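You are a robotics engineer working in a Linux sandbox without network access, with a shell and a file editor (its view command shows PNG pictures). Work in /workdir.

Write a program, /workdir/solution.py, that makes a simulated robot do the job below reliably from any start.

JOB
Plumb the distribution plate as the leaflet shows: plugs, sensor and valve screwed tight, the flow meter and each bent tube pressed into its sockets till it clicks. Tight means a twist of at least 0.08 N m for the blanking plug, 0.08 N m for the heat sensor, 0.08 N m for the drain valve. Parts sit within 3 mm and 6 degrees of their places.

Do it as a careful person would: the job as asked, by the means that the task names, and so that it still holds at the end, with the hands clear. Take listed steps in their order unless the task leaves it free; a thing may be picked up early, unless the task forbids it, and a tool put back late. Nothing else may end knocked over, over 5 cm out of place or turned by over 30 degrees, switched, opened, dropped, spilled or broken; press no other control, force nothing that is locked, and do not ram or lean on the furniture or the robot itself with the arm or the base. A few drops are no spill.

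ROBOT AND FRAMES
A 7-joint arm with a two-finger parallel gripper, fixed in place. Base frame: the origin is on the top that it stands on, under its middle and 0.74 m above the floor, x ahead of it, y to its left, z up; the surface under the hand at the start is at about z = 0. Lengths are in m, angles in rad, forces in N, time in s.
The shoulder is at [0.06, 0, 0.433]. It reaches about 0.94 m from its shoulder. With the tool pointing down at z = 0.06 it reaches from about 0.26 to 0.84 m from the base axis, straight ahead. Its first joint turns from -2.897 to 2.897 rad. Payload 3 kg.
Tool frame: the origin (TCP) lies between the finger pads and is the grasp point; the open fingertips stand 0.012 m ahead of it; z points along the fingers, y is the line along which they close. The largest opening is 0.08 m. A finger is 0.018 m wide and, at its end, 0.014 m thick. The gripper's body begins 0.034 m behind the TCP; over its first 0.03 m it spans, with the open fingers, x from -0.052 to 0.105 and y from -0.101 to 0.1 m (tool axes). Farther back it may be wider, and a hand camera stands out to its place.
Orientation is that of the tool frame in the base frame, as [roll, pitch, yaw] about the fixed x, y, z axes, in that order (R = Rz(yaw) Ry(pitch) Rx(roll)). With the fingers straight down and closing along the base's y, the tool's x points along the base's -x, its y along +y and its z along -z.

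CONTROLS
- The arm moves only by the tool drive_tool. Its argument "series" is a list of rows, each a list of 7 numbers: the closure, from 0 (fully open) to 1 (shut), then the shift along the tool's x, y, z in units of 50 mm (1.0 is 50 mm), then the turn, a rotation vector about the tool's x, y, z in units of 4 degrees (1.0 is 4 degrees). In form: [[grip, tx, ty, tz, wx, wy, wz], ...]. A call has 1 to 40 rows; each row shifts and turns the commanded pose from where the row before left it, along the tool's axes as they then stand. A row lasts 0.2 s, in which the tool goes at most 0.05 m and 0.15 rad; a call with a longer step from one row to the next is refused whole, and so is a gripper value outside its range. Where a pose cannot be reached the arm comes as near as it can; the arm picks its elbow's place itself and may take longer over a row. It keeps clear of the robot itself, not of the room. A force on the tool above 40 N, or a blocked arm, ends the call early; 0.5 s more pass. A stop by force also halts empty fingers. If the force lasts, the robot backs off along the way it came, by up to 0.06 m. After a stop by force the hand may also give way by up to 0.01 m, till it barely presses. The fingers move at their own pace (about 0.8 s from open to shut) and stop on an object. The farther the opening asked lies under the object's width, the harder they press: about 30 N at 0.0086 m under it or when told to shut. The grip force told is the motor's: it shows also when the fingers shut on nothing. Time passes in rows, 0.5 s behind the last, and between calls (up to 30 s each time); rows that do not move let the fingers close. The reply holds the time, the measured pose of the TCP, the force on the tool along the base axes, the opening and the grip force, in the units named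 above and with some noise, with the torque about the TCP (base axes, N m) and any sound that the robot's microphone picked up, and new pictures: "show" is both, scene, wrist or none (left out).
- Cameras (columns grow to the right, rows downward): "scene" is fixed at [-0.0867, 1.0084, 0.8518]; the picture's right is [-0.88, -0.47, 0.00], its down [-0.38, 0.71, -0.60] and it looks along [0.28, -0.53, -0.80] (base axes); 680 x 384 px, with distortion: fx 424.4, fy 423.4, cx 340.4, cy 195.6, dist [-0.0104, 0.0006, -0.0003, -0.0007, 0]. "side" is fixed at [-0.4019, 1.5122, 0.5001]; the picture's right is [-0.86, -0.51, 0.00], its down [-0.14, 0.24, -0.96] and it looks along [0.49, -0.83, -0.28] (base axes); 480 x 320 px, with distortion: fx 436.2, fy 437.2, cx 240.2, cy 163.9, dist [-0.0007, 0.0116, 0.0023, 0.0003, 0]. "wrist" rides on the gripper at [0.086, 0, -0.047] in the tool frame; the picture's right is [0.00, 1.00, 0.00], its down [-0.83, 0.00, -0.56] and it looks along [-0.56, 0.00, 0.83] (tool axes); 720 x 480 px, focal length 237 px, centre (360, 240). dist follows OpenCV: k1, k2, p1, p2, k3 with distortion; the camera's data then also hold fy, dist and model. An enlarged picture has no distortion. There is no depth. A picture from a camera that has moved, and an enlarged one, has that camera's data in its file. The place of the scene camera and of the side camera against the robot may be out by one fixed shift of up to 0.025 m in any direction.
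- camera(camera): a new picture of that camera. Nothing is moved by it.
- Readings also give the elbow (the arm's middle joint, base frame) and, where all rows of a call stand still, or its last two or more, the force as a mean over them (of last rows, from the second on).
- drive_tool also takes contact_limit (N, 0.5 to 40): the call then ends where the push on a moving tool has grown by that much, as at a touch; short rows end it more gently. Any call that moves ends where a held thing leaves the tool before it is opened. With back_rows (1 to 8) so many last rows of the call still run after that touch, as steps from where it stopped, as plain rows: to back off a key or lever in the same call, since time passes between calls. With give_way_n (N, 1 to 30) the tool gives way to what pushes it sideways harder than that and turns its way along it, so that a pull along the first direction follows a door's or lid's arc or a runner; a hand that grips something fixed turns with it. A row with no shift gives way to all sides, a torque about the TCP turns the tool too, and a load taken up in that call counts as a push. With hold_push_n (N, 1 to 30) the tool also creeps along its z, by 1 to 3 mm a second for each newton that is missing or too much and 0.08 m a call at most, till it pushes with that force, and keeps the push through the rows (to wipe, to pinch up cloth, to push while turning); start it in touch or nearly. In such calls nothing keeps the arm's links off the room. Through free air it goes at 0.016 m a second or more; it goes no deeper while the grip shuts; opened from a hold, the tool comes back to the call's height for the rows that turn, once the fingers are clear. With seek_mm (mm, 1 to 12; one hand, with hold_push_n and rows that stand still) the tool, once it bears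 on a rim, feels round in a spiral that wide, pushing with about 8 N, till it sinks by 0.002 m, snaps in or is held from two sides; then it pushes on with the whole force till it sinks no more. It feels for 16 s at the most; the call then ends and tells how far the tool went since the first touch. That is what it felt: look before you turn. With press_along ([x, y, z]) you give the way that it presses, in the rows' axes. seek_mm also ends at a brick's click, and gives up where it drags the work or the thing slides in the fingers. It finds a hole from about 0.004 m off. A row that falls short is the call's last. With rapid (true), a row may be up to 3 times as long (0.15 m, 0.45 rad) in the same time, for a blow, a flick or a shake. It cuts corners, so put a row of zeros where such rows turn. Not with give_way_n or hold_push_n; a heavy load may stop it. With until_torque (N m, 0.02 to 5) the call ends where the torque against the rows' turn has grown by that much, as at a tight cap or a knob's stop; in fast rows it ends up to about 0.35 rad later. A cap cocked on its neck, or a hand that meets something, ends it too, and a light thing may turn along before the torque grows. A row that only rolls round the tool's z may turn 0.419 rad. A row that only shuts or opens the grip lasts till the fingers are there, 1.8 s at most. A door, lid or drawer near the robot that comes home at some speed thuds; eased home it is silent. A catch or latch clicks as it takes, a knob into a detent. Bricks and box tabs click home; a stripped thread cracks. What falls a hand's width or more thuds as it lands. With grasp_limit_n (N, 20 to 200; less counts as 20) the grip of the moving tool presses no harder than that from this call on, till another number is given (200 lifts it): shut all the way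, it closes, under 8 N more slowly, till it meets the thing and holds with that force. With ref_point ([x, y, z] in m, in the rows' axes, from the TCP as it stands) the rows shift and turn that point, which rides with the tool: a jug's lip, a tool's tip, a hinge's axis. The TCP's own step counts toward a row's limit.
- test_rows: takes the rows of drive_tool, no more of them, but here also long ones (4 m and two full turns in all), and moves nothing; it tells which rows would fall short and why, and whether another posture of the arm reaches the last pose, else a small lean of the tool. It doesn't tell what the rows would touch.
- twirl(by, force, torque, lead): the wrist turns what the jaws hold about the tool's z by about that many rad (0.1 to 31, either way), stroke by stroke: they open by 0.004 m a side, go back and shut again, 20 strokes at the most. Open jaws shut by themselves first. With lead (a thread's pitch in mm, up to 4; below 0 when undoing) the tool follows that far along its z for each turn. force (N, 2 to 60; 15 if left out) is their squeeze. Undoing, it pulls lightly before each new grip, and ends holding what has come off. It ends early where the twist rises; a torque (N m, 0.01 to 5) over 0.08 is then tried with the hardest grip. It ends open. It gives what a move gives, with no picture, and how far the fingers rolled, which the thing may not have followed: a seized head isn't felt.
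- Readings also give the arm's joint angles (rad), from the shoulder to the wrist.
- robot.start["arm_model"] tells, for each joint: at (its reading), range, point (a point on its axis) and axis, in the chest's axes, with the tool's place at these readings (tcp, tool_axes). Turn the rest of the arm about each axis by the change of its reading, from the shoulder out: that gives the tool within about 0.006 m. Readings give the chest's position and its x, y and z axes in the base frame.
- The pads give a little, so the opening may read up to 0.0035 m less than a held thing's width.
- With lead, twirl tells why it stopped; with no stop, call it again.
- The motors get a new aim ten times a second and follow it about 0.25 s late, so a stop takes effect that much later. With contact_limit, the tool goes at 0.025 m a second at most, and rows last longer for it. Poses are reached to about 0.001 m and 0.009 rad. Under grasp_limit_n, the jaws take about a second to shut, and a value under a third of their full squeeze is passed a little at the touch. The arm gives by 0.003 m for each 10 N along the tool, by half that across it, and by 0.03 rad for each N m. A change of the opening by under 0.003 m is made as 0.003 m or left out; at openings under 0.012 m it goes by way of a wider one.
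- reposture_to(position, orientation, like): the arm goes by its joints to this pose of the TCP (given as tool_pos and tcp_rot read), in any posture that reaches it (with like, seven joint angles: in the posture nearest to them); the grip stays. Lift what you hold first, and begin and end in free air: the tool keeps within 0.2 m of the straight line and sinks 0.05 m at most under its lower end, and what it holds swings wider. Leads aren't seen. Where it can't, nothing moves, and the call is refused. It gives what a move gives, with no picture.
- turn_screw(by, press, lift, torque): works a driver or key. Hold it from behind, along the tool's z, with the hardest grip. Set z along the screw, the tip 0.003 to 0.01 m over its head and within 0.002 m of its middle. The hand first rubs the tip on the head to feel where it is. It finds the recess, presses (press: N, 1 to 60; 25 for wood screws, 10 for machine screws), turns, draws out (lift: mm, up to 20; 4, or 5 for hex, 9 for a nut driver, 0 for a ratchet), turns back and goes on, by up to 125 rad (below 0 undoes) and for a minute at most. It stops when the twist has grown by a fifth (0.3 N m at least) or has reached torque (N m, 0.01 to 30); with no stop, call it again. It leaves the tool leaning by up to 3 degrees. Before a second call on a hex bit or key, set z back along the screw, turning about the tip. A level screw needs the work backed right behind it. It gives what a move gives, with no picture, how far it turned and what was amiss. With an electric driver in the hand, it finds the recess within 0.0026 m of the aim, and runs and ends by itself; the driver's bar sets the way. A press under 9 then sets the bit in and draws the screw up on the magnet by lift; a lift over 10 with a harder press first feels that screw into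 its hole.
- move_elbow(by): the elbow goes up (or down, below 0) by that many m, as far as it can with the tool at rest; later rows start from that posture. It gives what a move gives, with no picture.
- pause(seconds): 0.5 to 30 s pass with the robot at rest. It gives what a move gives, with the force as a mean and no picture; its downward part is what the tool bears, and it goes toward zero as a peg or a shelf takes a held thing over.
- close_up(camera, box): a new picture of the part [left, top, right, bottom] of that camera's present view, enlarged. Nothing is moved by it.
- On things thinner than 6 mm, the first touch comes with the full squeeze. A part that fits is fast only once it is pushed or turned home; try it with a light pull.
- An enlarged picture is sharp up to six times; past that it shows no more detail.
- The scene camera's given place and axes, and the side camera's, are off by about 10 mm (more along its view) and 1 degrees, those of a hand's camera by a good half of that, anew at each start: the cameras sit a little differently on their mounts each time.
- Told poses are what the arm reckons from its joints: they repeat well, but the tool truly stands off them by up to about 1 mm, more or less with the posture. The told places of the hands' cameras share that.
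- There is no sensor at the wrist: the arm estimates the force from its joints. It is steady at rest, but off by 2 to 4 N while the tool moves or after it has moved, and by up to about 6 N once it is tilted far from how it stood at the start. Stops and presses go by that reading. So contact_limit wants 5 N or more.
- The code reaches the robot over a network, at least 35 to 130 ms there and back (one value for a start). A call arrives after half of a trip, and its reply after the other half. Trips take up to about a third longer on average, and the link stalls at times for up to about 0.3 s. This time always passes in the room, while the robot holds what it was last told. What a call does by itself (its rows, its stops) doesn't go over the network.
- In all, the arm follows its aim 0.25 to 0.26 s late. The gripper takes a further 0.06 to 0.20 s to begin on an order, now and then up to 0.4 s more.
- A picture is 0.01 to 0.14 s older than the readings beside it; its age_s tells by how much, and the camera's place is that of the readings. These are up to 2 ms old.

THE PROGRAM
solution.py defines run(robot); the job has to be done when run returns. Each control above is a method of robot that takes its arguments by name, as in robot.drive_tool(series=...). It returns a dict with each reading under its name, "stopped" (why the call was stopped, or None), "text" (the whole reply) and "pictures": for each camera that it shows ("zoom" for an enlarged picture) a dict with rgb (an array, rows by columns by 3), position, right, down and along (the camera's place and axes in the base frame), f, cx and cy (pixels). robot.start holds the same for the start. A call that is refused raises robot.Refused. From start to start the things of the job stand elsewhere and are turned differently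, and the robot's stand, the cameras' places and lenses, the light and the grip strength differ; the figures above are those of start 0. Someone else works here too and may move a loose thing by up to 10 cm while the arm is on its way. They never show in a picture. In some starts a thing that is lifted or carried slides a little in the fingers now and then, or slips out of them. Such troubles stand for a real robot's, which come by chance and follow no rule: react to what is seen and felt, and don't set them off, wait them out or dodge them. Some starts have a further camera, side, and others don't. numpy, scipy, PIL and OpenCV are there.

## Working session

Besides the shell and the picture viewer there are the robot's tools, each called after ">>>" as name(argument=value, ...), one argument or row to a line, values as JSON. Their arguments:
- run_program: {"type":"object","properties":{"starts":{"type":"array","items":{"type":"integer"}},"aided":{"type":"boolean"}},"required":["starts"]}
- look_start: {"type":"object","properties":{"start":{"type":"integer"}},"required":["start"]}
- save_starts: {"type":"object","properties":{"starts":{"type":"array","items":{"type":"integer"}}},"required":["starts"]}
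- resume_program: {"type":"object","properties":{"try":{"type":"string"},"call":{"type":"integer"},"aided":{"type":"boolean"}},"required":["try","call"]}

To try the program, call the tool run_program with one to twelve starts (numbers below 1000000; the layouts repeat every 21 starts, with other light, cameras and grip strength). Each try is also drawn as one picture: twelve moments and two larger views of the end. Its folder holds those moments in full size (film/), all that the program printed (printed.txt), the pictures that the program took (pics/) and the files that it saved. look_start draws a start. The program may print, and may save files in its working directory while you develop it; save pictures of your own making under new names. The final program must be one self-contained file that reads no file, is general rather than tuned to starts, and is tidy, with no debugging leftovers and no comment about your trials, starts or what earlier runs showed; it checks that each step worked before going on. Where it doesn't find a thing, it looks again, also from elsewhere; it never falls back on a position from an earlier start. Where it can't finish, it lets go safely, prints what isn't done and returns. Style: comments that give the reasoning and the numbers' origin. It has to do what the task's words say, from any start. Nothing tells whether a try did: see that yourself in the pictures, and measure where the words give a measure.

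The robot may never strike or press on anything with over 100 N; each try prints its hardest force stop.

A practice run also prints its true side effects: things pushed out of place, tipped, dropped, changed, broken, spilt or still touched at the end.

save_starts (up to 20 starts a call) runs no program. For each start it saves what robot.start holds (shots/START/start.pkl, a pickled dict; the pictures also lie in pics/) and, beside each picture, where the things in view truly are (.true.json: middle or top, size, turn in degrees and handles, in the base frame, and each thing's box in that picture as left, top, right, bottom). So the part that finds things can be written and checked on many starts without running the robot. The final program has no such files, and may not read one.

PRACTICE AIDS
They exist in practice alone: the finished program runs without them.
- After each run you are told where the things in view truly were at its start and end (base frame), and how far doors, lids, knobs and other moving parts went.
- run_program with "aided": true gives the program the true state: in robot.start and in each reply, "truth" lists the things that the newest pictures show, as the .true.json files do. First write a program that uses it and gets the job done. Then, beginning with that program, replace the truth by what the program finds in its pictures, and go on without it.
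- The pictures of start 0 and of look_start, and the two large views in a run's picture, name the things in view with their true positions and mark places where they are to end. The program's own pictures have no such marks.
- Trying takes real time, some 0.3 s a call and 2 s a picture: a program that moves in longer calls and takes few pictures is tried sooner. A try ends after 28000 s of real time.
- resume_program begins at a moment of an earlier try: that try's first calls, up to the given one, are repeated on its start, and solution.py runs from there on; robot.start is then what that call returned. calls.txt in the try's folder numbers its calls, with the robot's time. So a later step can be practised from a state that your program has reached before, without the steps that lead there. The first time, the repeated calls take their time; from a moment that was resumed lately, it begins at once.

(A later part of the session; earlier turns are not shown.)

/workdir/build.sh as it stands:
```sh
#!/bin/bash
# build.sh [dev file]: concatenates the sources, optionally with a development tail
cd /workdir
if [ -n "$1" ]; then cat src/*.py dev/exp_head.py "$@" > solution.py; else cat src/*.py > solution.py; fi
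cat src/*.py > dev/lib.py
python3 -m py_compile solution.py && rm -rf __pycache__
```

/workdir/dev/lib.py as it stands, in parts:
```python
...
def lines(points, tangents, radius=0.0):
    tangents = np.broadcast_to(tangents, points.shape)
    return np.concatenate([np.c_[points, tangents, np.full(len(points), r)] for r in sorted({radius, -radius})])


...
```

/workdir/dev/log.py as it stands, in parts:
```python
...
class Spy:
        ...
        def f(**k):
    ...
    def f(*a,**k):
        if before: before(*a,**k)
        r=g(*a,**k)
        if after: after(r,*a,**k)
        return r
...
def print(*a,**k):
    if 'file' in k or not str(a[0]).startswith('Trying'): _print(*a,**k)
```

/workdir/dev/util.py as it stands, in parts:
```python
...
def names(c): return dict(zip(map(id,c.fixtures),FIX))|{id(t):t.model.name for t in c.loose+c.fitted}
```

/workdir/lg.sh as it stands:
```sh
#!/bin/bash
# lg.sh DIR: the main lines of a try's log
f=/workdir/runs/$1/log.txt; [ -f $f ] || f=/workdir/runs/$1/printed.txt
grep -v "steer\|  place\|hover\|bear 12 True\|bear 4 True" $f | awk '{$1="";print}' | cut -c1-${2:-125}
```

>>> run_program(
  starts=[44,46,47,48,49,50,52,53,54,57],
  aided=true,
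)

```text
start 44: the program crashed; ended at 37 s after 39 calls; force stops 0; side effects: none; picture: runs/029_start44/film.png
truly, at the start (base frame, m): blanking plug middle [0.284, 0.101, 0.008], turned 139.0 degrees; blanking plug middle [0.356, 0.04, 0.008], turned -29.0 degrees; blanking plug middle [0.26, -0.219, 0.008], turned 70.0 degrees; heat sensor middle [0.226, -0.042, 0.02], turned 45.0 degrees; drain valve middle [0.198, -0.071, 0.024], turned 45.0 degrees; flow meter middle [0.463, -0.176, 0.014], turned -162.0 degrees; red bent tube middle [0.366, 0.258, 0.025], turned 88.0 degrees; white bent tube middle [0.52, -0.054, 0.026], turned 177.0 degrees; blue bent tube middle [0.665, 0.269, 0.029], turned -135.0 degrees; gold bent tube middle [0.55, 0.275, 0.037], turned 144.0 degrees; green bent tube middle [0.647, 0.086, 0.036], turned -143.0 degrees; orange bent tube middle [0.311, -0.136, 0.051], turned -135.0 degrees; silver bent tube middle [0.767, 0.369, 0.052], turned -11.0 degrees; leaflet middle [0.725, -0.088, 0.133], turned -134.0 degrees
truly, at the end (base frame, m): blanking plug middle [0.284, 0.101, 0.008], turned 139.0 degrees; blanking plug middle [0.356, 0.04, 0.008], turned -29.0 degrees; blanking plug middle [0.26, -0.219, 0.008], turned 70.0 degrees; heat sensor middle [0.226, -0.042, 0.02], turned 45.0 degrees; drain valve middle [0.198, -0.071, 0.024], turned 45.0 degrees; flow meter middle [0.463, -0.176, 0.014], turned -162.0 degrees; red bent tube middle [0.366, 0.258, 0.025], turned 88.0 degrees; white bent tube middle [0.52, -0.054, 0.026], turned 177.0 degrees; blue bent tube middle [0.665, 0.269, 0.029], turned -135.0 degrees; gold bent tube middle [0.55, 0.275, 0.037], turned 144.0 degrees; green bent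 tube middle [0.647, 0.086, 0.036], turned -143.0 degrees; orange bent tube middle [0.311, -0.136, 0.051], turned -135.0 degrees; silver bent tube middle [0.767, 0.369, 0.052], turned -11.0 degrees; leaflet middle [0.725, -0.088, 0.133], turned -134.0 degrees
Traceback (most recent call last):
  File "solution.py", line 2340, in run
    if not persist(cell, lambda: work_on(cell, kind, cell.plate @ place), 16):
           ~~~~~~~^^^^^^^^^^^^^^^^^^^^^^^^^^^^^^^^^^^^^^^^^^^^^^^^^^^^^^^^^^^
  File "solution.py", line 2480, in persist
    return _persist(c,f,tries)
  File "solution.py", line 2301, in persist
    if action():
       ~~~~~~^^
  File "solution.py", line 2477, in f
    try: return action()
                ~~~~~~^^
  File "solution.py", line 2340, in <lambda>
    if not persist(cell, lambda: work_on(cell, kind, cell.plate @ place), 16):
                                 ~~~~~~~^^^^^^^^^^^^^^^^^^^^^^^^^^^^^^^^
  File "solution.py", line 2473, in work_on
    return _work(c,kind,place)
  File "solution.py", line 2323, in work_on
    part = min(parts, key=lambda part: (not in_its_holes(part, place), part.troubles // 2, lean(part.pose)))
  File "solution.py", line 2323, in <lambda>
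    part = min(parts, key=lambda part: (not in_its_holes(part, place), part.troubles // 2, lean(part.pose)))
                                            ~~~~~~~~~~~~^^^^^^^^^^^^^
TypeError: in_its_holes() missing 1 required positional argument: 'place'

start 46: the program crashed; ended at 79 s after 45 calls; force stops 0; side effects: none; picture: runs/029_start46/film.png
truly, at the start (base frame, m): blanking plug middle [0.406, 0.299, 0.008], turned 88.0 degrees; blanking plug middle [0.085, 0.408, 0.008], turned 18.0 degrees; blanking plug middle [0.443, 0.149, 0.008], turned -84.0 degrees; heat sensor middle [0.458, 0.113, 0.014], turned 0.0 degrees; drain valve middle [0.19, -0.01, 0.024], turned 90.0 degrees; flow meter middle [0.427, 0.374, 0.021], turned 153.0 degrees; red bent tube middle [0.126, 0.297, 0.025], turned -72.0 degrees; white bent tube middle [0.403, 0.23, 0.026], turned -174.0 degrees; blue bent tube middle [0.259, 0.517, 0.028], turned -88.0 degrees; gold bent tube middle [0.272, 0.609, 0.041], turned -27.0 degrees; green bent tube middle [0.28, 0.657, 0.04], turned -18.0 degrees; orange bent tube middle [0.316, 0.024, 0.051], turned -90.0 degrees; silver bent tube middle [0.281, 0.704, 0.052], turned 34.0 degrees
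truly, at the end (base frame, m): blanking plug middle [0.406, 0.299, 0.008], turned 88.0 degrees; blanking plug middle [0.085, 0.408, 0.008], turned 18.0 degrees; blanking plug middle [0.443, 0.149, 0.008], turned -84.0 degrees; heat sensor middle [0.458, 0.113, 0.014], turned 0.0 degrees; drain valve middle [0.19, -0.01, 0.024], turned 90.0 degrees; flow meter middle [0.427, 0.374, 0.021], turned 153.0 degrees; red bent tube middle [0.126, 0.297, 0.025], turned -72.0 degrees; white bent tube middle [0.403, 0.23, 0.026], turned -174.0 degrees; blue bent tube middle [0.259, 0.517, 0.028], turned -88.0 degrees; gold bent tube middle [0.272, 0.609, 0.041], turned -27.0 degrees; green bent tube middle [0.28, 0.657, 0.04], turned -18.0 degrees; orange bent tube middle [0.316, 0.024, 0.051], turned -90.0 degrees; silver bent tube middle [0.281, 0.704, 0.052], turned 34.0 degrees; drip towel middle [0.07, -0.377, 0.02], its own corners [[0.011, -0.349, 0.001], [0.044, -0.463, 0.001], [0.113, -0.471, 0.001], [0.166, -0.262, 0.002]], 29% lying open
Traceback (most recent call last):
  File "solution.py", line 2340, in run
    if not persist(cell, lambda: work_on(cell, kind, cell.plate @ place), 16):
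           ~~~~~~~^^^^^^^^^^^^^^^^^^^^^^^^^^^^^^^^^^^^^^^^^^^^^^^^^^^^^^^^^^^
  File "solution.py", line 2480, in persist
    return _persist(c,f,tries)
  File "solution.py", line 2301, in persist
    if action():
       ~~~~~~^^
  File "solution.py", line 2477, in f
    try: return action()
                ~~~~~~^^
  File "solution.py", line 2340, in <lambda>
    if not persist(cell, lambda: work_on(cell, kind, cell.plate @ place), 16):
                                 ~~~~~~~^^^^^^^^^^^^^^^^^^^^^^^^^^^^^^^^
  File "solution.py", line 2473, in work_on
    return _work(c,kind,place)
  File "solution.py", line 2323, in work_on
    part = min(parts, key=lambda part: (not in_its_holes(part, place), part.troubles // 2, lean(part.pose)))
  File "solution.py", line 2323, in <lambda>
    part = min(parts, key=lambda part: (not in_its_holes(part, place), part.troubles // 2, lean(part.pose)))
                                            ~~~~~~~~~~~~^^^^^^^^^^^^^
TypeError: in_its_holes() missing 1 required positional argument: 'place'

start 47: the program crashed; ended at 78 s after 45 calls; force stops 0; side effects: none; picture: runs/029_start47/film.png
truly, at the start (base frame, m): blanking plug middle [0.31, -0.112, 0.008], turned -145.0 degrees; blanking plug middle [0.074, -0.225, 0.008], turned -176.0 degrees; blanking plug middle [0.251, -0.14, 0.008], turned 165.0 degrees; heat sensor middle [0.376, -0.078, 0.014], turned -29.0 degrees; drain valve middle [0.165, -0.497, 0.019], turned 16.0 degrees; flow meter middle [0.536, -0.42, 0.021], turned 19.0 degrees; red bent tube middle [0.215, -0.482, 0.025], turned 72.0 degrees; white bent tube middle [0.2, -0.3, 0.03], turned -135.0 degrees; blue bent tube middle [0.66, -0.28, 0.029], turned 180.0 degrees; gold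 bent tube middle [0.709, -0.272, 0.041], turned -117.0 degrees; green bent tube middle [0.757, -0.281, 0.04], turned -108.0 degrees; orange bent tube middle [0.351, -0.411, 0.034], turned 89.0 degrees; silver bent tube middle [0.804, -0.281, 0.052], turned -56.0 degrees; leaflet middle [0.455, -0.574, 0.133], turned -180.0 degrees
truly, at the end (base frame, m): blanking plug middle [0.31, -0.112, 0.008], turned -145.0 degrees; blanking plug middle [0.074, -0.225, 0.008], turned -176.0 degrees; blanking plug middle [0.251, -0.14, 0.008], turned 165.0 degrees; heat sensor middle [0.376, -0.078, 0.014], turned -29.0 degrees; drain valve middle [0.165, -0.497, 0.019], turned 16.0 degrees; flow meter middle [0.536, -0.42, 0.021], turned 19.0 degrees; red bent tube middle [0.215, -0.482, 0.025], turned 72.0 degrees; white bent tube middle [0.2, -0.3, 0.03], turned -135.0 degrees; blue bent tube middle [0.66, -0.28, 0.029], turned 180.0 degrees; gold bent tube middle [0.709, -0.272, 0.041], turned -117.0 degrees; green bent tube middle [0.757, -0.281, 0.04], turned -108.0 degrees; orange bent tube middle [0.351, -0.411, 0.034], turned 89.0 degrees; silver bent tube middle [0.804, -0.281, 0.052], turned -56.0 degrees
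Traceback (most recent call last):
  File "solution.py", line 2340, in run
    if not persist(cell, lambda: work_on(cell, kind, cell.plate @ place), 16):
           ~~~~~~~^^^^^^^^^^^^^^^^^^^^^^^^^^^^^^^^^^^^^^^^^^^^^^^^^^^^^^^^^^^
  File "solution.py", line 2480, in persist
    return _persist(c,f,tries)
  File "solution.py", line 2301, in persist
    if action():
       ~~~~~~^^
  File "solution.py", line 2477, in f
    try: return action()
                ~~~~~~^^
  File "solution.py", line 2340, in <lambda>
    if not persist(cell, lambda: work_on(cell, kind, cell.plate @ place), 16):
                                 ~~~~~~~^^^^^^^^^^^^^^^^^^^^^^^^^^^^^^^^
  File "solution.py", line 2473, in work_on
    return _work(c,kind,place)
  File "solution.py", line 2323, in work_on
    part = min(parts, key=lambda part: (not in_its_holes(part, place), part.troubles // 2, lean(part.pose)))
  File "solution.py", line 2323, in <lambda>
    part = min(parts, key=lambda part: (not in_its_holes(part, place), part.troubles // 2, lean(part.pose)))
                                            ~~~~~~~~~~~~^^^^^^^^^^^^^
TypeError: in_its_holes() missing 1 required positional argument: 'place'

start 48: the program crashed; ended at 38 s after 39 calls; force stops 0; side effects: none; picture: runs/029_start48/film.png
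truly, at the start (base frame, m): blanking plug middle [0.232, 0.189, 0.008], turned 73.0 degrees; blanking plug middle [0.346, 0.279, 0.009], turned 179.0 degrees; blanking plug middle [0.409, 0.464, 0.008], turned 42.0 degrees; heat sensor middle [0.465, 0.131, 0.014], turned 106.0 degrees; drain valve middle [0.503, 0.054, 0.019], turned -53.0 degrees; flow meter middle [0.419, 0.309, 0.014], turned 170.0 degrees; red bent tube middle [0.476, 0.194, 0.025], turned 4.0 degrees; white bent tube middle [0.147, 0.321, 0.026], turned 63.0 degrees; blue bent tube middle [0.12, 0.6, 0.025], turned 166.0 degrees; gold bent tube middle [0.272, 0.709, 0.041], turned -27.0 degrees; green bent tube middle [0.28, 0.757, 0.04], turned -18.0 degrees; orange bent tube middle [0.316, 0.124, 0.051], turned -90.0 degrees; silver bent tube middle [0.281, 0.804, 0.052], turned 34.0 degrees; leaflet middle [0.581, 0.509, 0.133], turned -90.0 degrees
truly, at the end (base frame, m): blanking plug middle [0.232, 0.189, 0.008], turned 73.0 degrees; blanking plug middle [0.346, 0.279, 0.009], turned 179.0 degrees; blanking plug middle [0.409, 0.464, 0.008], turned 42.0 degrees; heat sensor middle [0.465, 0.131, 0.014], turned 106.0 degrees; drain valve middle [0.503, 0.054, 0.019], turned -53.0 degrees; flow meter middle [0.419, 0.309, 0.014], turned 170.0 degrees; red bent tube middle [0.476, 0.194, 0.025], turned 4.0 degrees; white bent tube middle [0.147, 0.321, 0.026], turned 63.0 degrees; blue bent tube middle [0.12, 0.6, 0.025], turned 166.0 degrees; gold bent tube middle [0.272, 0.709, 0.041], turned -27.0 degrees; green bent tube middle [0.28, 0.757, 0.04], turned -18.0 degrees; orange bent tube middle [0.316, 0.124, 0.051], turned -90.0 degrees; silver bent tube middle [0.281, 0.804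, 0.052], turned 34.0 degrees
Traceback (most recent call last):
  File "solution.py", line 2340, in run
    if not persist(cell, lambda: work_on(cell, kind, cell.plate @ place), 16):
           ~~~~~~~^^^^^^^^^^^^^^^^^^^^^^^^^^^^^^^^^^^^^^^^^^^^^^^^^^^^^^^^^^^
  File "solution.py", line 2480, in persist
    return _persist(c,f,tries)
  File "solution.py", line 2301, in persist
    if action():
       ~~~~~~^^
  File "solution.py", line 2477, in f
    try: return action()
                ~~~~~~^^
  File "solution.py", line 2340, in <lambda>
    if not persist(cell, lambda: work_on(cell, kind, cell.plate @ place), 16):
                                 ~~~~~~~^^^^^^^^^^^^^^^^^^^^^^^^^^^^^^^^
  File "solution.py", line 2473, in work_on
    return _work(c,kind,place)
  File "solution.py", line 2323, in work_on
    part = min(parts, key=lambda part: (not in_its_holes(part, place), part.troubles // 2, lean(part.pose)))
  File "solution.py", line 2323, in <lambda>
    part = min(parts, key=lambda part: (not in_its_holes(part, place), part.troubles // 2, lean(part.pose)))
                                            ~~~~~~~~~~~~^^^^^^^^^^^^^
TypeError: in_its_holes() missing 1 required positional argument: 'place'

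start 49: the program crashed; ended at 38 s after 39 calls; force stops 0; side effects: none; picture: runs/029_start49/film.png
truly, at the start (base frame, m): blanking plug middle [0.427, -0.143, 0.008], turned 66.0 degrees; blanking plug middle [0.574, -0.019, 0.008], turned 115.0 degrees; blanking plug middle [0.193, -0.336, 0.008], turned -112.0 degrees; heat sensor middle [0.309, 0.116, 0.014], turned -29.0 degrees; drain valve middle [0.206, -0.112, 0.019], turned 11.0 degrees; flow meter middle [0.202, 0.215, 0.021], turned -111.0 degrees; red bent tube middle [0.357, 0.204, 0.025], turned -69.0 degrees; white bent tube middle [0.366, -0.245, 0.026], turned -151.0 degrees; blue bent tube middle [0.594, 0.198, 0.029], turned -135.0 degrees; gold bent tube middle [0.623, 0.237, 0.041], turned -72.0 degrees; green bent tube middle [0.663, 0.266, 0.04], turned -63.0 degrees; orange bent tube middle [0.24, -0.207, 0.051], turned -135.0 degrees; silver bent tube middle [0.697, 0.298, 0.052], turned -11.0 degrees; leaflet middle [0.647, -0.148, 0.133], turned -135.0 degrees
truly, at the end (base frame, m): blanking plug middle [0.427, -0.143, 0.008], turned 66.0 degrees; blanking plug middle [0.574, -0.019, 0.008], turned 115.0 degrees; blanking plug middle [0.193, -0.336, 0.008], turned -112.0 degrees; heat sensor middle [0.309, 0.116, 0.014], turned -29.0 degrees; drain valve middle [0.206, -0.112, 0.019], turned 11.0 degrees; flow meter middle [0.202, 0.215, 0.021], turned -111.0 degrees; red bent tube middle [0.357, 0.204, 0.025], turned -69.0 degrees; white bent tube middle [0.366, -0.245, 0.026], turned -151.0 degrees; blue bent tube middle [0.594, 0.198, 0.029], turned -135.0 degrees; gold bent tube middle [0.623, 0.237, 0.041], turned -72.0 degrees; green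 bent tube middle [0.663, 0.266, 0.04], turned -63.0 degrees; orange bent tube middle [0.24, -0.207, 0.051], turned -135.0 degrees; silver bent tube middle [0.697, 0.298, 0.052], turned -11.0 degrees; leaflet middle [0.647, -0.148, 0.133], turned -135.0 degrees
Traceback (most recent call last):
  File "solution.py", line 2340, in run
    if not persist(cell, lambda: work_on(cell, kind, cell.plate @ place), 16):
           ~~~~~~~^^^^^^^^^^^^^^^^^^^^^^^^^^^^^^^^^^^^^^^^^^^^^^^^^^^^^^^^^^^
  File "solution.py", line 2480, in persist
    return _persist(c,f,tries)
  File "solution.py", line 2301, in persist
    if action():
       ~~~~~~^^
  File "solution.py", line 2477, in f
    try: return action()
                ~~~~~~^^
  File "solution.py", line 2340, in <lambda>
    if not persist(cell, lambda: work_on(cell, kind, cell.plate @ place), 16):
                                 ~~~~~~~^^^^^^^^^^^^^^^^^^^^^^^^^^^^^^^^
  File "solution.py", line 2473, in work_on
    return _work(c,kind,place)
  File "solution.py", line 2323, in work_on
    part = min(parts, key=lambda part: (not in_its_holes(part, place), part.troubles // 2, lean(part.pose)))
  File "solution.py", line 2323, in <lambda>
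    part = min(parts, key=lambda part: (not in_its_holes(part, place), part.troubles // 2, lean(part.pose)))
                                            ~~~~~~~~~~~~^^^^^^^^^^^^^
TypeError: in_its_holes() missing 1 required positional argument: 'place'

start 50: the program crashed; ended at 84 s after 51 calls; force stops 0; side effects: none; picture: runs/029_start50/film.png
truly, at the start (base frame, m): blanking plug middle [0.323, 0.077, 0.01], turned -158.0 degrees; blanking plug middle [0.392, 0.015, 0.008], turned 172.0 degrees; blanking plug middle [0.363, -0.257, 0.008], turned 29.0 degrees; heat sensor middle [0.248, -0.204, 0.014], turned 100.0 degrees; drain valve middle [0.246, 0.127, 0.019], turned -173.0 degrees; flow meter middle [0.455, -0.189, 0.021], turned -144.0 degrees; red bent tube middle [0.52, -0.058, 0.025], turned 63.0 degrees; white bent tube middle [0.383, 0.201, 0.026], turned -23.0 degrees; blue bent tube middle [0.665, 0.269, 0.029], turned -135.0 degrees; gold bent tube middle [0.694, 0.308, 0.041], turned -72.0 degrees; green bent tube middle [0.734, 0.336, 0.04], turned -63.0 degrees; orange bent tube middle [0.311, -0.136, 0.051], turned -135.0 degrees; silver bent tube middle [0.767, 0.369, 0.052], turned -11.0 degrees
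truly, at the end (base frame, m): blanking plug middle [0.323, 0.077, 0.01], turned -158.0 degrees; blanking plug middle [0.392, 0.015, 0.008], turned 172.0 degrees; blanking plug middle [0.363, -0.257, 0.008], turned 29.0 degrees; heat sensor middle [0.248, -0.204, 0.014], turned 100.0 degrees; drain valve middle [0.246, 0.127, 0.019], turned -173.0 degrees; flow meter middle [0.455, -0.189, 0.021], turned -144.0 degrees; red bent tube middle [0.52, -0.058, 0.025], turned 63.0 degrees; white bent tube middle [0.383, 0.201, 0.026], turned -23.0 degrees; blue bent tube middle [0.665, 0.269, 0.029], turned -135.0 degrees; gold bent tube middle [0.694, 0.308, 0.041], turned -72.0 degrees; green bent tube middle [0.734, 0.336, 0.04], turned -63.0 degrees; orange bent tube middle [0.311, -0.136, 0.051], turned -135.0 degrees; silver bent tube middle [0.767, 0.369, 0.052], turned -11.0 degrees; leaflet middle [0.728, -0.079, 0.133], turned -135.0 degrees
Traceback (most recent call last):
  File "solution.py", line 2340, in run
    if not persist(cell, lambda: work_on(cell, kind, cell.plate @ place), 16):
           ~~~~~~~^^^^^^^^^^^^^^^^^^^^^^^^^^^^^^^^^^^^^^^^^^^^^^^^^^^^^^^^^^^
  File "solution.py", line 2480, in persist
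    return _persist(c,f,tries)
  File "solution.py", line 2301, in persist
    if action():
       ~~~~~~^^
  File "solution.py", line 2477, in f
    try: return action()
                ~~~~~~^^
  File "solution.py", line 2340, in <lambda>
    if not persist(cell, lambda: work_on(cell, kind, cell.plate @ place), 16):
                                 ~~~~~~~^^^^^^^^^^^^^^^^^^^^^^^^^^^^^^^^
  File "solution.py", line 2473, in work_on
    return _work(c,kind,place)
  File "solution.py", line 2323, in work_on
    part = min(parts, key=lambda part: (not in_its_holes(part, place), part.troubles // 2, lean(part.pose)))
  File "solution.py", line 2323, in <lambda>
    part = min(parts, key=lambda part: (not in_its_holes(part, place), part.troubles // 2, lean(part.pose)))
                                            ~~~~~~~~~~~~^^^^^^^^^^^^^
TypeError: in_its_holes() missing 1 required positional argument: 'place'

start 52: the program crashed; ended at 36 s after 39 calls; force stops 0; side effects: none; picture: runs/029_start52/film.png
truly, at the start (base frame, m): blanking plug middle [0.527, -0.102, 0.008], turned 154.0 degrees; blanking plug middle [0.235, -0.114, 0.008], turned 98.0 degrees; blanking plug middle [0.382, -0.04, 0.008], turned 25.0 degrees; heat sensor middle [0.13, -0.19, 0.02], turned 0.0 degrees; drain valve middle [0.09, -0.19, 0.024], turned 0.0 degrees; flow meter middle [0.177, -0.446, 0.014], turned 4.0 degrees; red bent tube middle [0.085, -0.403, 0.025], turned -39.0 degrees; white bent tube middle [0.402, -0.414, 0.026], turned -69.0 degrees; blue bent tube middle [0.66, -0.28, 0.029], turned 180.0 degrees; gold bent tube middle [0.579, -0.372, 0.037], turned 180.0 degrees; green bent tube middle [0.757, -0.281, 0.04], turned -108.0 degrees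; orange bent tube middle [0.398, -0.127, 0.029], turned 47.0 degrees; silver bent tube middle [0.804, -0.281, 0.052], turned -56.0 degrees
truly, at the end (base frame, m): blanking plug middle [0.527, -0.102, 0.008], turned 154.0 degrees; blanking plug middle [0.235, -0.114, 0.008], turned 98.0 degrees; blanking plug middle [0.382, -0.04, 0.008], turned 25.0 degrees; heat sensor middle [0.13, -0.19, 0.02], turned 0.0 degrees; drain valve middle [0.09, -0.19, 0.024], turned 0.0 degrees; flow meter middle [0.177, -0.446, 0.014], turned 4.0 degrees; red bent tube middle [0.085, -0.403, 0.025], turned -39.0 degrees; white bent tube middle [0.402, -0.414, 0.026], turned -69.0 degrees; blue bent tube middle [0.66, -0.28, 0.029], turned 180.0 degrees; gold bent tube middle [0.579, -0.372, 0.037], turned 180.0 degrees; green bent tube middle [0.757, -0.281, 0.04], turned -108.0 degrees; orange bent tube middle [0.398, -0.127, 0.029], turned 47.0 degrees; silver bent tube middle [0.804, -0.281, 0.052], turned -56.0 degrees; leaflet middle [0.462, -0.573, 0.133], turned 180.0 degrees
Traceback (most recent call last):
  File "solution.py", line 2340, in run
    if not persist(cell, lambda: work_on(cell, kind, cell.plate @ place), 16):
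           ~~~~~~~^^^^^^^^^^^^^^^^^^^^^^^^^^^^^^^^^^^^^^^^^^^^^^^^^^^^^^^^^^^
  File "solution.py", line 2480, in persist
    return _persist(c,f,tries)
  File "solution.py", line 2301, in persist
    if action():
       ~~~~~~^^
  File "solution.py", line 2477, in f
    try: return action()
                ~~~~~~^^
  File "solution.py", line 2340, in <lambda>
    if not persist(cell, lambda: work_on(cell, kind, cell.plate @ place), 16):
                                 ~~~~~~~^^^^^^^^^^^^^^^^^^^^^^^^^^^^^^^^
  File "solution.py", line 2473, in work_on
    return _work(c,kind,place)
  File "solution.py", line 2323, in work_on
    part = min(parts, key=lambda part: (not in_its_holes(part, place), part.troubles // 2, lean(part.pose)))
  File "solution.py", line 2323, in <lambda>
    part = min(parts, key=lambda part: (not in_its_holes(part, place), part.troubles // 2, lean(part.pose)))
                                            ~~~~~~~~~~~~^^^^^^^^^^^^^
TypeError: in_its_holes() missing 1 required positional argument: 'place'

start 53: the program crashed; ended at 40 s after 39 calls; force stops 0; side effects: none; picture: runs/029_start53/film.png
truly, at the start (base frame, m): blanking plug middle [0.268, 0.008, 0.008], turned -85.0 degrees; blanking plug middle [0.32, 0.017, 0.008], turned -66.0 degrees; blanking plug middle [0.447, -0.106, 0.008], turned 106.0 degrees; heat sensor middle [0.152, -0.221, 0.014], turned 3.0 degrees; drain valve middle [0.378, -0.053, 0.023], turned -54.0 degrees; flow meter middle [0.48, -0.052, 0.021], turned -22.0 degrees; red bent tube middle [0.246, 0.165, 0.025], turned -153.0 degrees; white bent tube middle [0.324, 0.241, 0.026], turned 103.0 degrees; blue bent tube middle [0.595, 0.072, 0.025], turned 145.0 degrees;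 gold bent tube middle [0.623, 0.308, 0.041], turned -72.0 degrees; green bent tube middle [0.663, 0.336, 0.04], turned -63.0 degrees; orange bent tube middle [0.277, -0.256, 0.024], turned 100.0 degrees; silver bent tube middle [0.697, 0.369, 0.052], turned -11.0 degrees; leaflet middle [0.658, -0.088, 0.133], turned -134.0 degrees
truly, at the end (base frame, m): blanking plug middle [0.268, 0.008, 0.008], turned -85.0 degrees; blanking plug middle [0.32, 0.017, 0.008], turned -66.0 degrees; blanking plug middle [0.447, -0.106, 0.008], turned 106.0 degrees; heat sensor middle [0.152, -0.221, 0.014], turned 3.0 degrees; drain valve middle [0.378, -0.053, 0.023], turned -54.0 degrees; flow meter middle [0.48, -0.052, 0.021], turned -22.0 degrees; red bent tube middle [0.246, 0.165, 0.025], turned -153.0 degrees; white bent tube middle [0.324, 0.241, 0.026], turned 103.0 degrees; blue bent tube middle [0.595, 0.072, 0.025], turned 145.0 degrees; gold bent tube middle [0.623, 0.308, 0.041], turned -72.0 degrees; green bent tube middle [0.663, 0.336, 0.04], turned -63.0 degrees; orange bent tube middle [0.277, -0.256, 0.024], turned 100.0 degrees; silver bent tube middle [0.697, 0.369, 0.052], turned -11.0 degrees
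Traceback (most recent call last):
  File "solution.py", line 2340, in run
    if not persist(cell, lambda: work_on(cell, kind, cell.plate @ place), 16):
           ~~~~~~~^^^^^^^^^^^^^^^^^^^^^^^^^^^^^^^^^^^^^^^^^^^^^^^^^^^^^^^^^^^
  File "solution.py", line 2480, in persist
    return _persist(c,f,tries)
  File "solution.py", line 2301, in persist
    if action():
       ~~~~~~^^
  File "solution.py", line 2477, in f
    try: return action()
                ~~~~~~^^
  File "solution.py", line 2340, in <lambda>
    if not persist(cell, lambda: work_on(cell, kind, cell.plate @ place), 16):
                                 ~~~~~~~^^^^^^^^^^^^^^^^^^^^^^^^^^^^^^^^
  File "solution.py", line 2473, in work_on
    return _work(c,kind,place)
  File "solution.py", line 2323, in work_on
    part = min(parts, key=lambda part: (not in_its_holes(part, place), part.troubles // 2, lean(part.pose)))
  File "solution.py", line 2323, in <lambda>
    part = min(parts, key=lambda part: (not in_its_holes(part, place), part.troubles // 2, lean(part.pose)))
                                            ~~~~~~~~~~~~^^^^^^^^^^^^^
TypeError: in_its_holes() missing 1 required positional argument: 'place'

start 54: the program crashed; ended at 80 s after 45 calls; force stops 0; side effects: none; picture: runs/029_start54/film.png
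truly, at the start (base frame, m): blanking plug middle [0.358, 0.224, 0.008], turned 163.0 degrees; blanking plug middle [0.405, -0.229, 0.008], turned 13.0 degrees; blanking plug middle [0.487, -0.086, 0.008], turned 15.0 degrees; heat sensor middle [0.484, -0.26, 0.014], turned -147.0 degrees; drain valve middle [0.264, -0.248, 0.019], turned -169.0 degrees; flow meter middle [0.421, -0.088, 0.022], turned 135.0 degrees; red bent tube middle [0.62, 0.058, 0.025], turned 44.0 degrees; white bent tube middle [0.25, 0.158, 0.026], turned 32.0 degrees; blue bent tube middle [0.535, -0.087, 0.025], turned -46.0 degrees; gold bent tube middle [0.505, 0.297, 0.04], turned -67.0 degrees; green bent tube middle [0.698, 0.301, 0.04], turned -63.0 degrees; orange bent tube middle [0.276, -0.171, 0.051], turned -135.0 degrees; silver bent tube middle [0.732, 0.334, 0.052], turned -11.0 degrees
truly, at the end (base frame, m): blanking plug middle [0.358, 0.224, 0.008], turned 163.0 degrees; blanking plug middle [0.405, -0.229, 0.008], turned 13.0 degrees; blanking plug middle [0.487, -0.086, 0.008], turned 15.0 degrees; heat sensor middle [0.484, -0.26, 0.014], turned -147.0 degrees; drain valve middle [0.264, -0.248, 0.019], turned -169.0 degrees; flow meter middle [0.421, -0.088, 0.022], turned 135.0 degrees; red bent tube middle [0.62, 0.058, 0.025], turned 44.0 degrees; white bent tube middle [0.25, 0.158, 0.026], turned 32.0 degrees; blue bent tube middle [0.535, -0.087, 0.025], turned -46.0 degrees; gold bent tube middle [0.505, 0.297, 0.04], turned -67.0 degrees; green bent tube middle [0.698, 0.301, 0.04], turned -63.0 degrees; orange bent tube middle [0.276, -0.171, 0.051], turned -135.0 degrees; silver bent tube middle [0.732, 0.334, 0.052], turned -11.0 degrees
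Traceback (most recent call last):
  File "solution.py", line 2340, in run
    if not persist(cell, lambda: work_on(cell, kind, cell.plate @ place), 16):
           ~~~~~~~^^^^^^^^^^^^^^^^^^^^^^^^^^^^^^^^^^^^^^^^^^^^^^^^^^^^^^^^^^^
  File "solution.py", line 2480, in persist
    return _persist(c,f,tries)
  File "solution.py", line 2301, in persist
    if action():
       ~~~~~~^^
  File "solution.py", line 2477, in f
    try: return action()
                ~~~~~~^^
  File "solution.py", line 2340, in <lambda>
    if not persist(cell, lambda: work_on(cell, kind, cell.plate @ place), 16):
                                 ~~~~~~~^^^^^^^^^^^^^^^^^^^^^^^^^^^^^^^^
  File "solution.py", line 2473, in work_on
    return _work(c,kind,place)
  File "solution.py", line 2323, in work_on
    part = min(parts, key=lambda part: (not in_its_holes(part, place), part.troubles // 2, lean(part.pose)))
  File "solution.py", line 2323, in <lambda>
    part = min(parts, key=lambda part: (not in_its_holes(part, place), part.troubles // 2, lean(part.pose)))
                                            ~~~~~~~~~~~~^^^^^^^^^^^^^
TypeError: in_its_holes() missing 1 required positional argument: 'place'

start 57: the program crashed; ended at 37 s after 39 calls; force stops 0; side effects: none; picture: runs/029_start57/film.png
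truly, at the start (base frame, m): blanking plug middle [0.28, -0.199, 0.01], turned 114.0 degrees; blanking plug middle [0.181, -0.526, 0.008], turned 135.0 degrees; blanking plug middle [0.026, -0.25, 0.008], turned 152.0 degrees; heat sensor middle [0.13, -0.19, 0.02], turned 0.0 degrees; drain valve middle [0.278, -0.234, 0.01], turned -145.0 degrees; flow meter middle [0.121, -0.437, 0.022], turned -102.0 degrees; red bent tube middle [0.332, -0.085, 0.025], turned 105.0 degrees; white bent tube middle [0.488, -0.401, 0.026], turned 147.0 degrees; blue bent tube middle [0.66, -0.28, 0.029], turned 180.0 degrees; gold bent tube middle [0.423, -0.114, 0.037], turned 117.0 degrees; green bent tube middle [0.757, -0.281, 0.04], turned -108.0 degrees; orange bent tube middle [0.124, -0.316, 0.051], turned -180.0 degrees; silver bent tube middle [0.804, -0.281, 0.052], turned -56.0 degrees; leaflet middle [0.483, -0.569, 0.133], turned -179.0 degrees
truly, at the end (base frame, m): blanking plug middle [0.28, -0.199, 0.01], turned 114.0 degrees; blanking plug middle [0.181, -0.526, 0.008], turned 135.0 degrees; blanking plug middle [0.026, -0.25, 0.008], turned 152.0 degrees; heat sensor middle [0.13, -0.19, 0.02], turned 0.0 degrees; drain valve middle [0.278, -0.234, 0.01], turned -145.0 degrees; flow meter middle [0.121, -0.437, 0.022], turned -102.0 degrees; red bent tube middle [0.332, -0.085, 0.025], turned 105.0 degrees; white bent tube middle [0.488, -0.401, 0.026], turned 147.0 degrees; blue bent tube middle [0.66, -0.28, 0.029], turned 180.0 degrees; gold bent tube middle [0.423, -0.114, 0.037], turned 117.0 degrees; green bent tube middle [0.757, -0.281, 0.04], turned -108.0 degrees; orange bent tube middle [0.124, -0.316, 0.051], turned -180.0 degrees; silver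 bent tube middle [0.804, -0.281, 0.052], turned -56.0 degrees; leaflet middle [0.483, -0.569, 0.133], turned -179.0 degrees
Traceback (most recent call last):
  File "solution.py", line 2340, in run
    if not persist(cell, lambda: work_on(cell, kind, cell.plate @ place), 16):
           ~~~~~~~^^^^^^^^^^^^^^^^^^^^^^^^^^^^^^^^^^^^^^^^^^^^^^^^^^^^^^^^^^^
  File "solution.py", line 2480, in persist
    return _persist(c,f,tries)
  File "solution.py", line 2301, in persist
    if action():
       ~~~~~~^^
  File "solution.py", line 2477, in f
    try: return action()
                ~~~~~~^^
  File "solution.py", line 2340, in <lambda>
    if not persist(cell, lambda: work_on(cell, kind, cell.plate @ place), 16):
                                 ~~~~~~~^^^^^^^^^^^^^^^^^^^^^^^^^^^^^^^^
  File "solution.py", line 2473, in work_on
    return _work(c,kind,place)
  File "solution.py", line 2323, in work_on
    part = min(parts, key=lambda part: (not in_its_holes(part, place), part.troubles // 2, lean(part.pose)))
  File "solution.py", line 2323, in <lambda>
    part = min(parts, key=lambda part: (not in_its_holes(part, place), part.troubles // 2, lean(part.pose)))
                                            ~~~~~~~~~~~~^^^^^^^^^^^^^
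TypeError: in_its_holes() missing 1 required positional argument: 'place'
```

```bash
cd /workdir; sed -i 's/not in_its_holes(part, place), part.troubles/not in_its_holes(kind, part.pose, place), part.troubles/' src/80_work.py
cat > dev/check.py <<'EOF'
"""Static checks: undefined names, unused top-level names, argument counts, long lines."""
import ast,sys,builtins,symtable
src=open(sys.argv[1]).read();tree=ast.parse(src)
top=symtable.symtable(src,'x','exec');G={s.get_name() for s in top.get_symbols() if s.is_assigned() or s.is_imported() or s.is_namespace()}
def walk(t):
    for s in t.get_symbols():
        n=s.get_name()
        if s.is_global() and s.is_referenced() and n not in G and not hasattr(builtins,n): print('UNDEFINED',n,'in',t.get_name())
        if t.get_type()=='function' and s.is_local() and not s.is_referenced() and n!='_' and not n.startswith('.') and n!='self' and not any(n in [x.get_name() for x in c.get_symbols() if x.is_free()] for c in t.get_children()): print('unused local',n,'in',t.get_name())
    for c in t.get_children(): walk(c)
walk(top)
used={n.id for n in ast.walk(tree) if isinstance(n,ast.Name) and isinstance(n.ctx,ast.Load)}
attrs={n.attr for n in ast.walk(tree) if isinstance(n,ast.Attribute) and isinstance(n.ctx,ast.Load)}
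for n in G-used-{'run','_'}: print('unused',n)
F={n.name:(n,0) for n in tree.body if isinstance(n,ast.FunctionDef)};M={}
for c in tree.body:
    if isinstance(c,ast.ClassDef):
        for n in c.body:
            if isinstance(n,ast.FunctionDef):
                if n.name=='__init__': F[c.name]=(n,1)
                else:
                    M.setdefault(n.name,[]).append((n,1))
                    if n.name not in attrs and not n.name.startswith('__'): print('unused method',c.name,n.name)
for n in ast.walk(tree):
    if isinstance(n,ast.Attribute) and isinstance(n.ctx,ast.Store) and n.attr not in attrs: print('unused attribute',n.attr)
def ok(call,f,skip):
    if any(isinstance(a,ast.Starred) for a in call.args) or any(k.arg is None for k in call.keywords): return True
    a=f.args;names=[x.arg for x in a.args][skip:];need=names[:len(names)-len(a.defaults)];kw=[k.arg for k in call.keywords]
    return (len(call.args)<=len(names) or a.vararg) and all(n in kw for n in need[len(call.args):]) and (a.kwarg or all(k in names[len(call.args):]+[x.arg for x in a.kwonlyargs] for k in kw))
local={n.name for f in ast.walk(tree) if isinstance(f,ast.FunctionDef) for n in ast.walk(f) if isinstance(n,ast.FunctionDef) and n is not f}
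for c in ast.walk(tree):
    if isinstance(c,ast.Call):
        if isinstance(c.func,ast.Name) and c.func.id in F and c.func.id not in local and not ok(c,*F[c.func.id]): print('ARGS',c.func.id,'line',c.lineno)
        if isinstance(c.func,ast.Attribute) and c.func.attr in M and not any(ok(c,*m) for m in M[c.func.attr]) and ast.unparse(c.func.value).split('.')[0] not in('np','cv2'): print('ARGS',c.func.attr,'line',c.lineno)
L=[i+1 for i,l in enumerate(src.splitlines()) if len(l)>120]
if L: print(len(L),'lines over 120',L if len(sys.argv)>2 else '')
EOF
echo 'python3 dev/check.py dev/lib.py' >> build.sh; ./build.sh dev/log.py; ls cache | wc -l; for s in 44 46 47 48 49 50 52 53 54 57; do echo == $s; ./lg.sh 029_start$s 200 | grep -v EXC; done
```

```text
unused local image in measure_channels
unused local line in measure_channels
unused local gap in skin
unused local bend in bent
unused local u in bent
unused local v in bent
unused local line in edge_curves
unused local model in fit_outline
unused local hidden in fit_outline
unused local about in rests
unused local span in tube
unused local side in tube
unused local middle in flow_meter
unused local long in flow_meter
unused local wide in flow_meter
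unused local thick in flow_meter
unused local side in plate_model
unused local plate in find_leaflet
unused local outline in best
unused local some in best
unused local slopes in guesses
unused local own in guesses
unused local rolls in guesses
unused local inward in way_up
unused local but in things
unused local target in vantages
unused local away in vantages
unused local more in vantages
unused local points in look_round
unused local others in look_round
unused local sights in look_round
unused local half in square_round
unused local x in search
unused local y in search
unused local turn in search
unused local pose in lambda
unused local sigma in height_over_seat
31 lines over 120 
16
== 44
 37 scene (array([-9.78, 0.69, 23.08]), array([-0.53, 0.16, -0.33]))
 37 stock ['green', 'red', 'orange', 'blue', 'gold', 'meter', 'white', 'silver', 'sensor', 'valve', 'plug', 'plug', 'plug'] doubt []
== 46
 39 scene (array([ 4.19, -29.09, 0.46]), array([-0.13, -0.15, -0.48]))
 39 stock ['green', 'red', 'orange', 'blue', 'gold', 'white', 'silver', 'sensor', 'valve', 'plug', 'plug', 'plug'] doubt ['meter']
 78 inspect meter 0.29 [125.39 -33.87 21.45] lean 135 err [-301.6 -407.9 0.4] tilt 135.4/0
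== 47
 37 scene (array([-1.41, 5.84, -3.53]), array([-0.15, -0.84, 0.12]))
 37 stock ['green', 'red', 'orange', 'blue', 'gold', 'meter', 'white', 'silver', 'valve', 'plug', 'plug', 'plug'] doubt ['sensor', 'sensor', 'sensor']
 78 inspect sensor 0.66 [375.14 -77.67 14. ] lean 0 err [-0.9 0.3 0. ] tilt 0.0/0
== 48
 37 scene (array([-7.87, 13.99, 6.65]), array([0.61, 0.33, 0.29]))
 37 stock ['green', 'red', 'orange', 'blue', 'gold', 'meter', 'white', 'silver', 'sensor', 'valve', 'plug', 'plug', 'plug'] doubt []
== 49
 37 scene (array([ 0.64, -6.65, -0.82]), array([-0.33, 0.26, 0.52]))
 37 stock ['green', 'red', 'orange', 'blue', 'gold', 'meter', 'white', 'silver', 'sensor', 'valve', 'plug', 'plug', 'plug'] doubt []
== 50
 37 scene (array([ 2.82, -27.69, 1.53]), array([ 0.14, -0.37, 0.15]))
 37 stock ['green', 'red', 'orange', 'blue', 'gold', 'meter', 'white', 'silver', 'sensor', 'valve', 'plug', 'plug'] doubt ['plug', 'plug']
 76 inspect plug 0.17 [476.65 -10.01 27.39] lean 8 err [ 84.6 -25. 19.4] tilt 7.7/0
 84 inspect plug 0.48 [322.7 76.81 10.02] lean 66 err [-0.3 -0.2 0. ] tilt 66.1/65
== 52
 36 scene (array([-10.89, 7.22, -4.47]), array([ 0.64, 0.69, -0.31]))
 36 stock ['green', 'red', 'orange', 'blue', 'gold', 'meter', 'white', 'silver', 'sensor', 'valve', 'plug', 'plug', 'plug'] doubt []
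== 53
 39 scene (array([-2.35, -2.49, 12.59]), array([ 0.45, -0.2 , 0.01]))
 39 stock ['green', 'red', 'orange', 'blue', 'gold', 'meter', 'white', 'silver', 'sensor', 'valve', 'plug', 'plug', 'plug'] doubt []
== 54
 39 scene (array([-17.26, 11.46, 11.88]), array([0.18, 0.64, 0.39]))
 39 stock ['green', 'red', 'orange', 'blue', 'gold', 'meter', 'white', 'silver', 'sensor', 'plug', 'plug', 'plug'] doubt ['valve']
 79 inspect valve 0.68 [ 263.72 -248.49 18.85] lean 0 err [-0.3 -0.5 -0.2] tilt 0.0/0
== 57
 37 scene (array([-5.31, -6.68, -6.16]), array([ 0.11, -0.05, -0.01]))
 37 stock ['green', 'red', 'orange', 'blue', 'gold', 'meter', 'white', 'silver', 'sensor', 'plug', 'plug', 'plug'] doubt []
```

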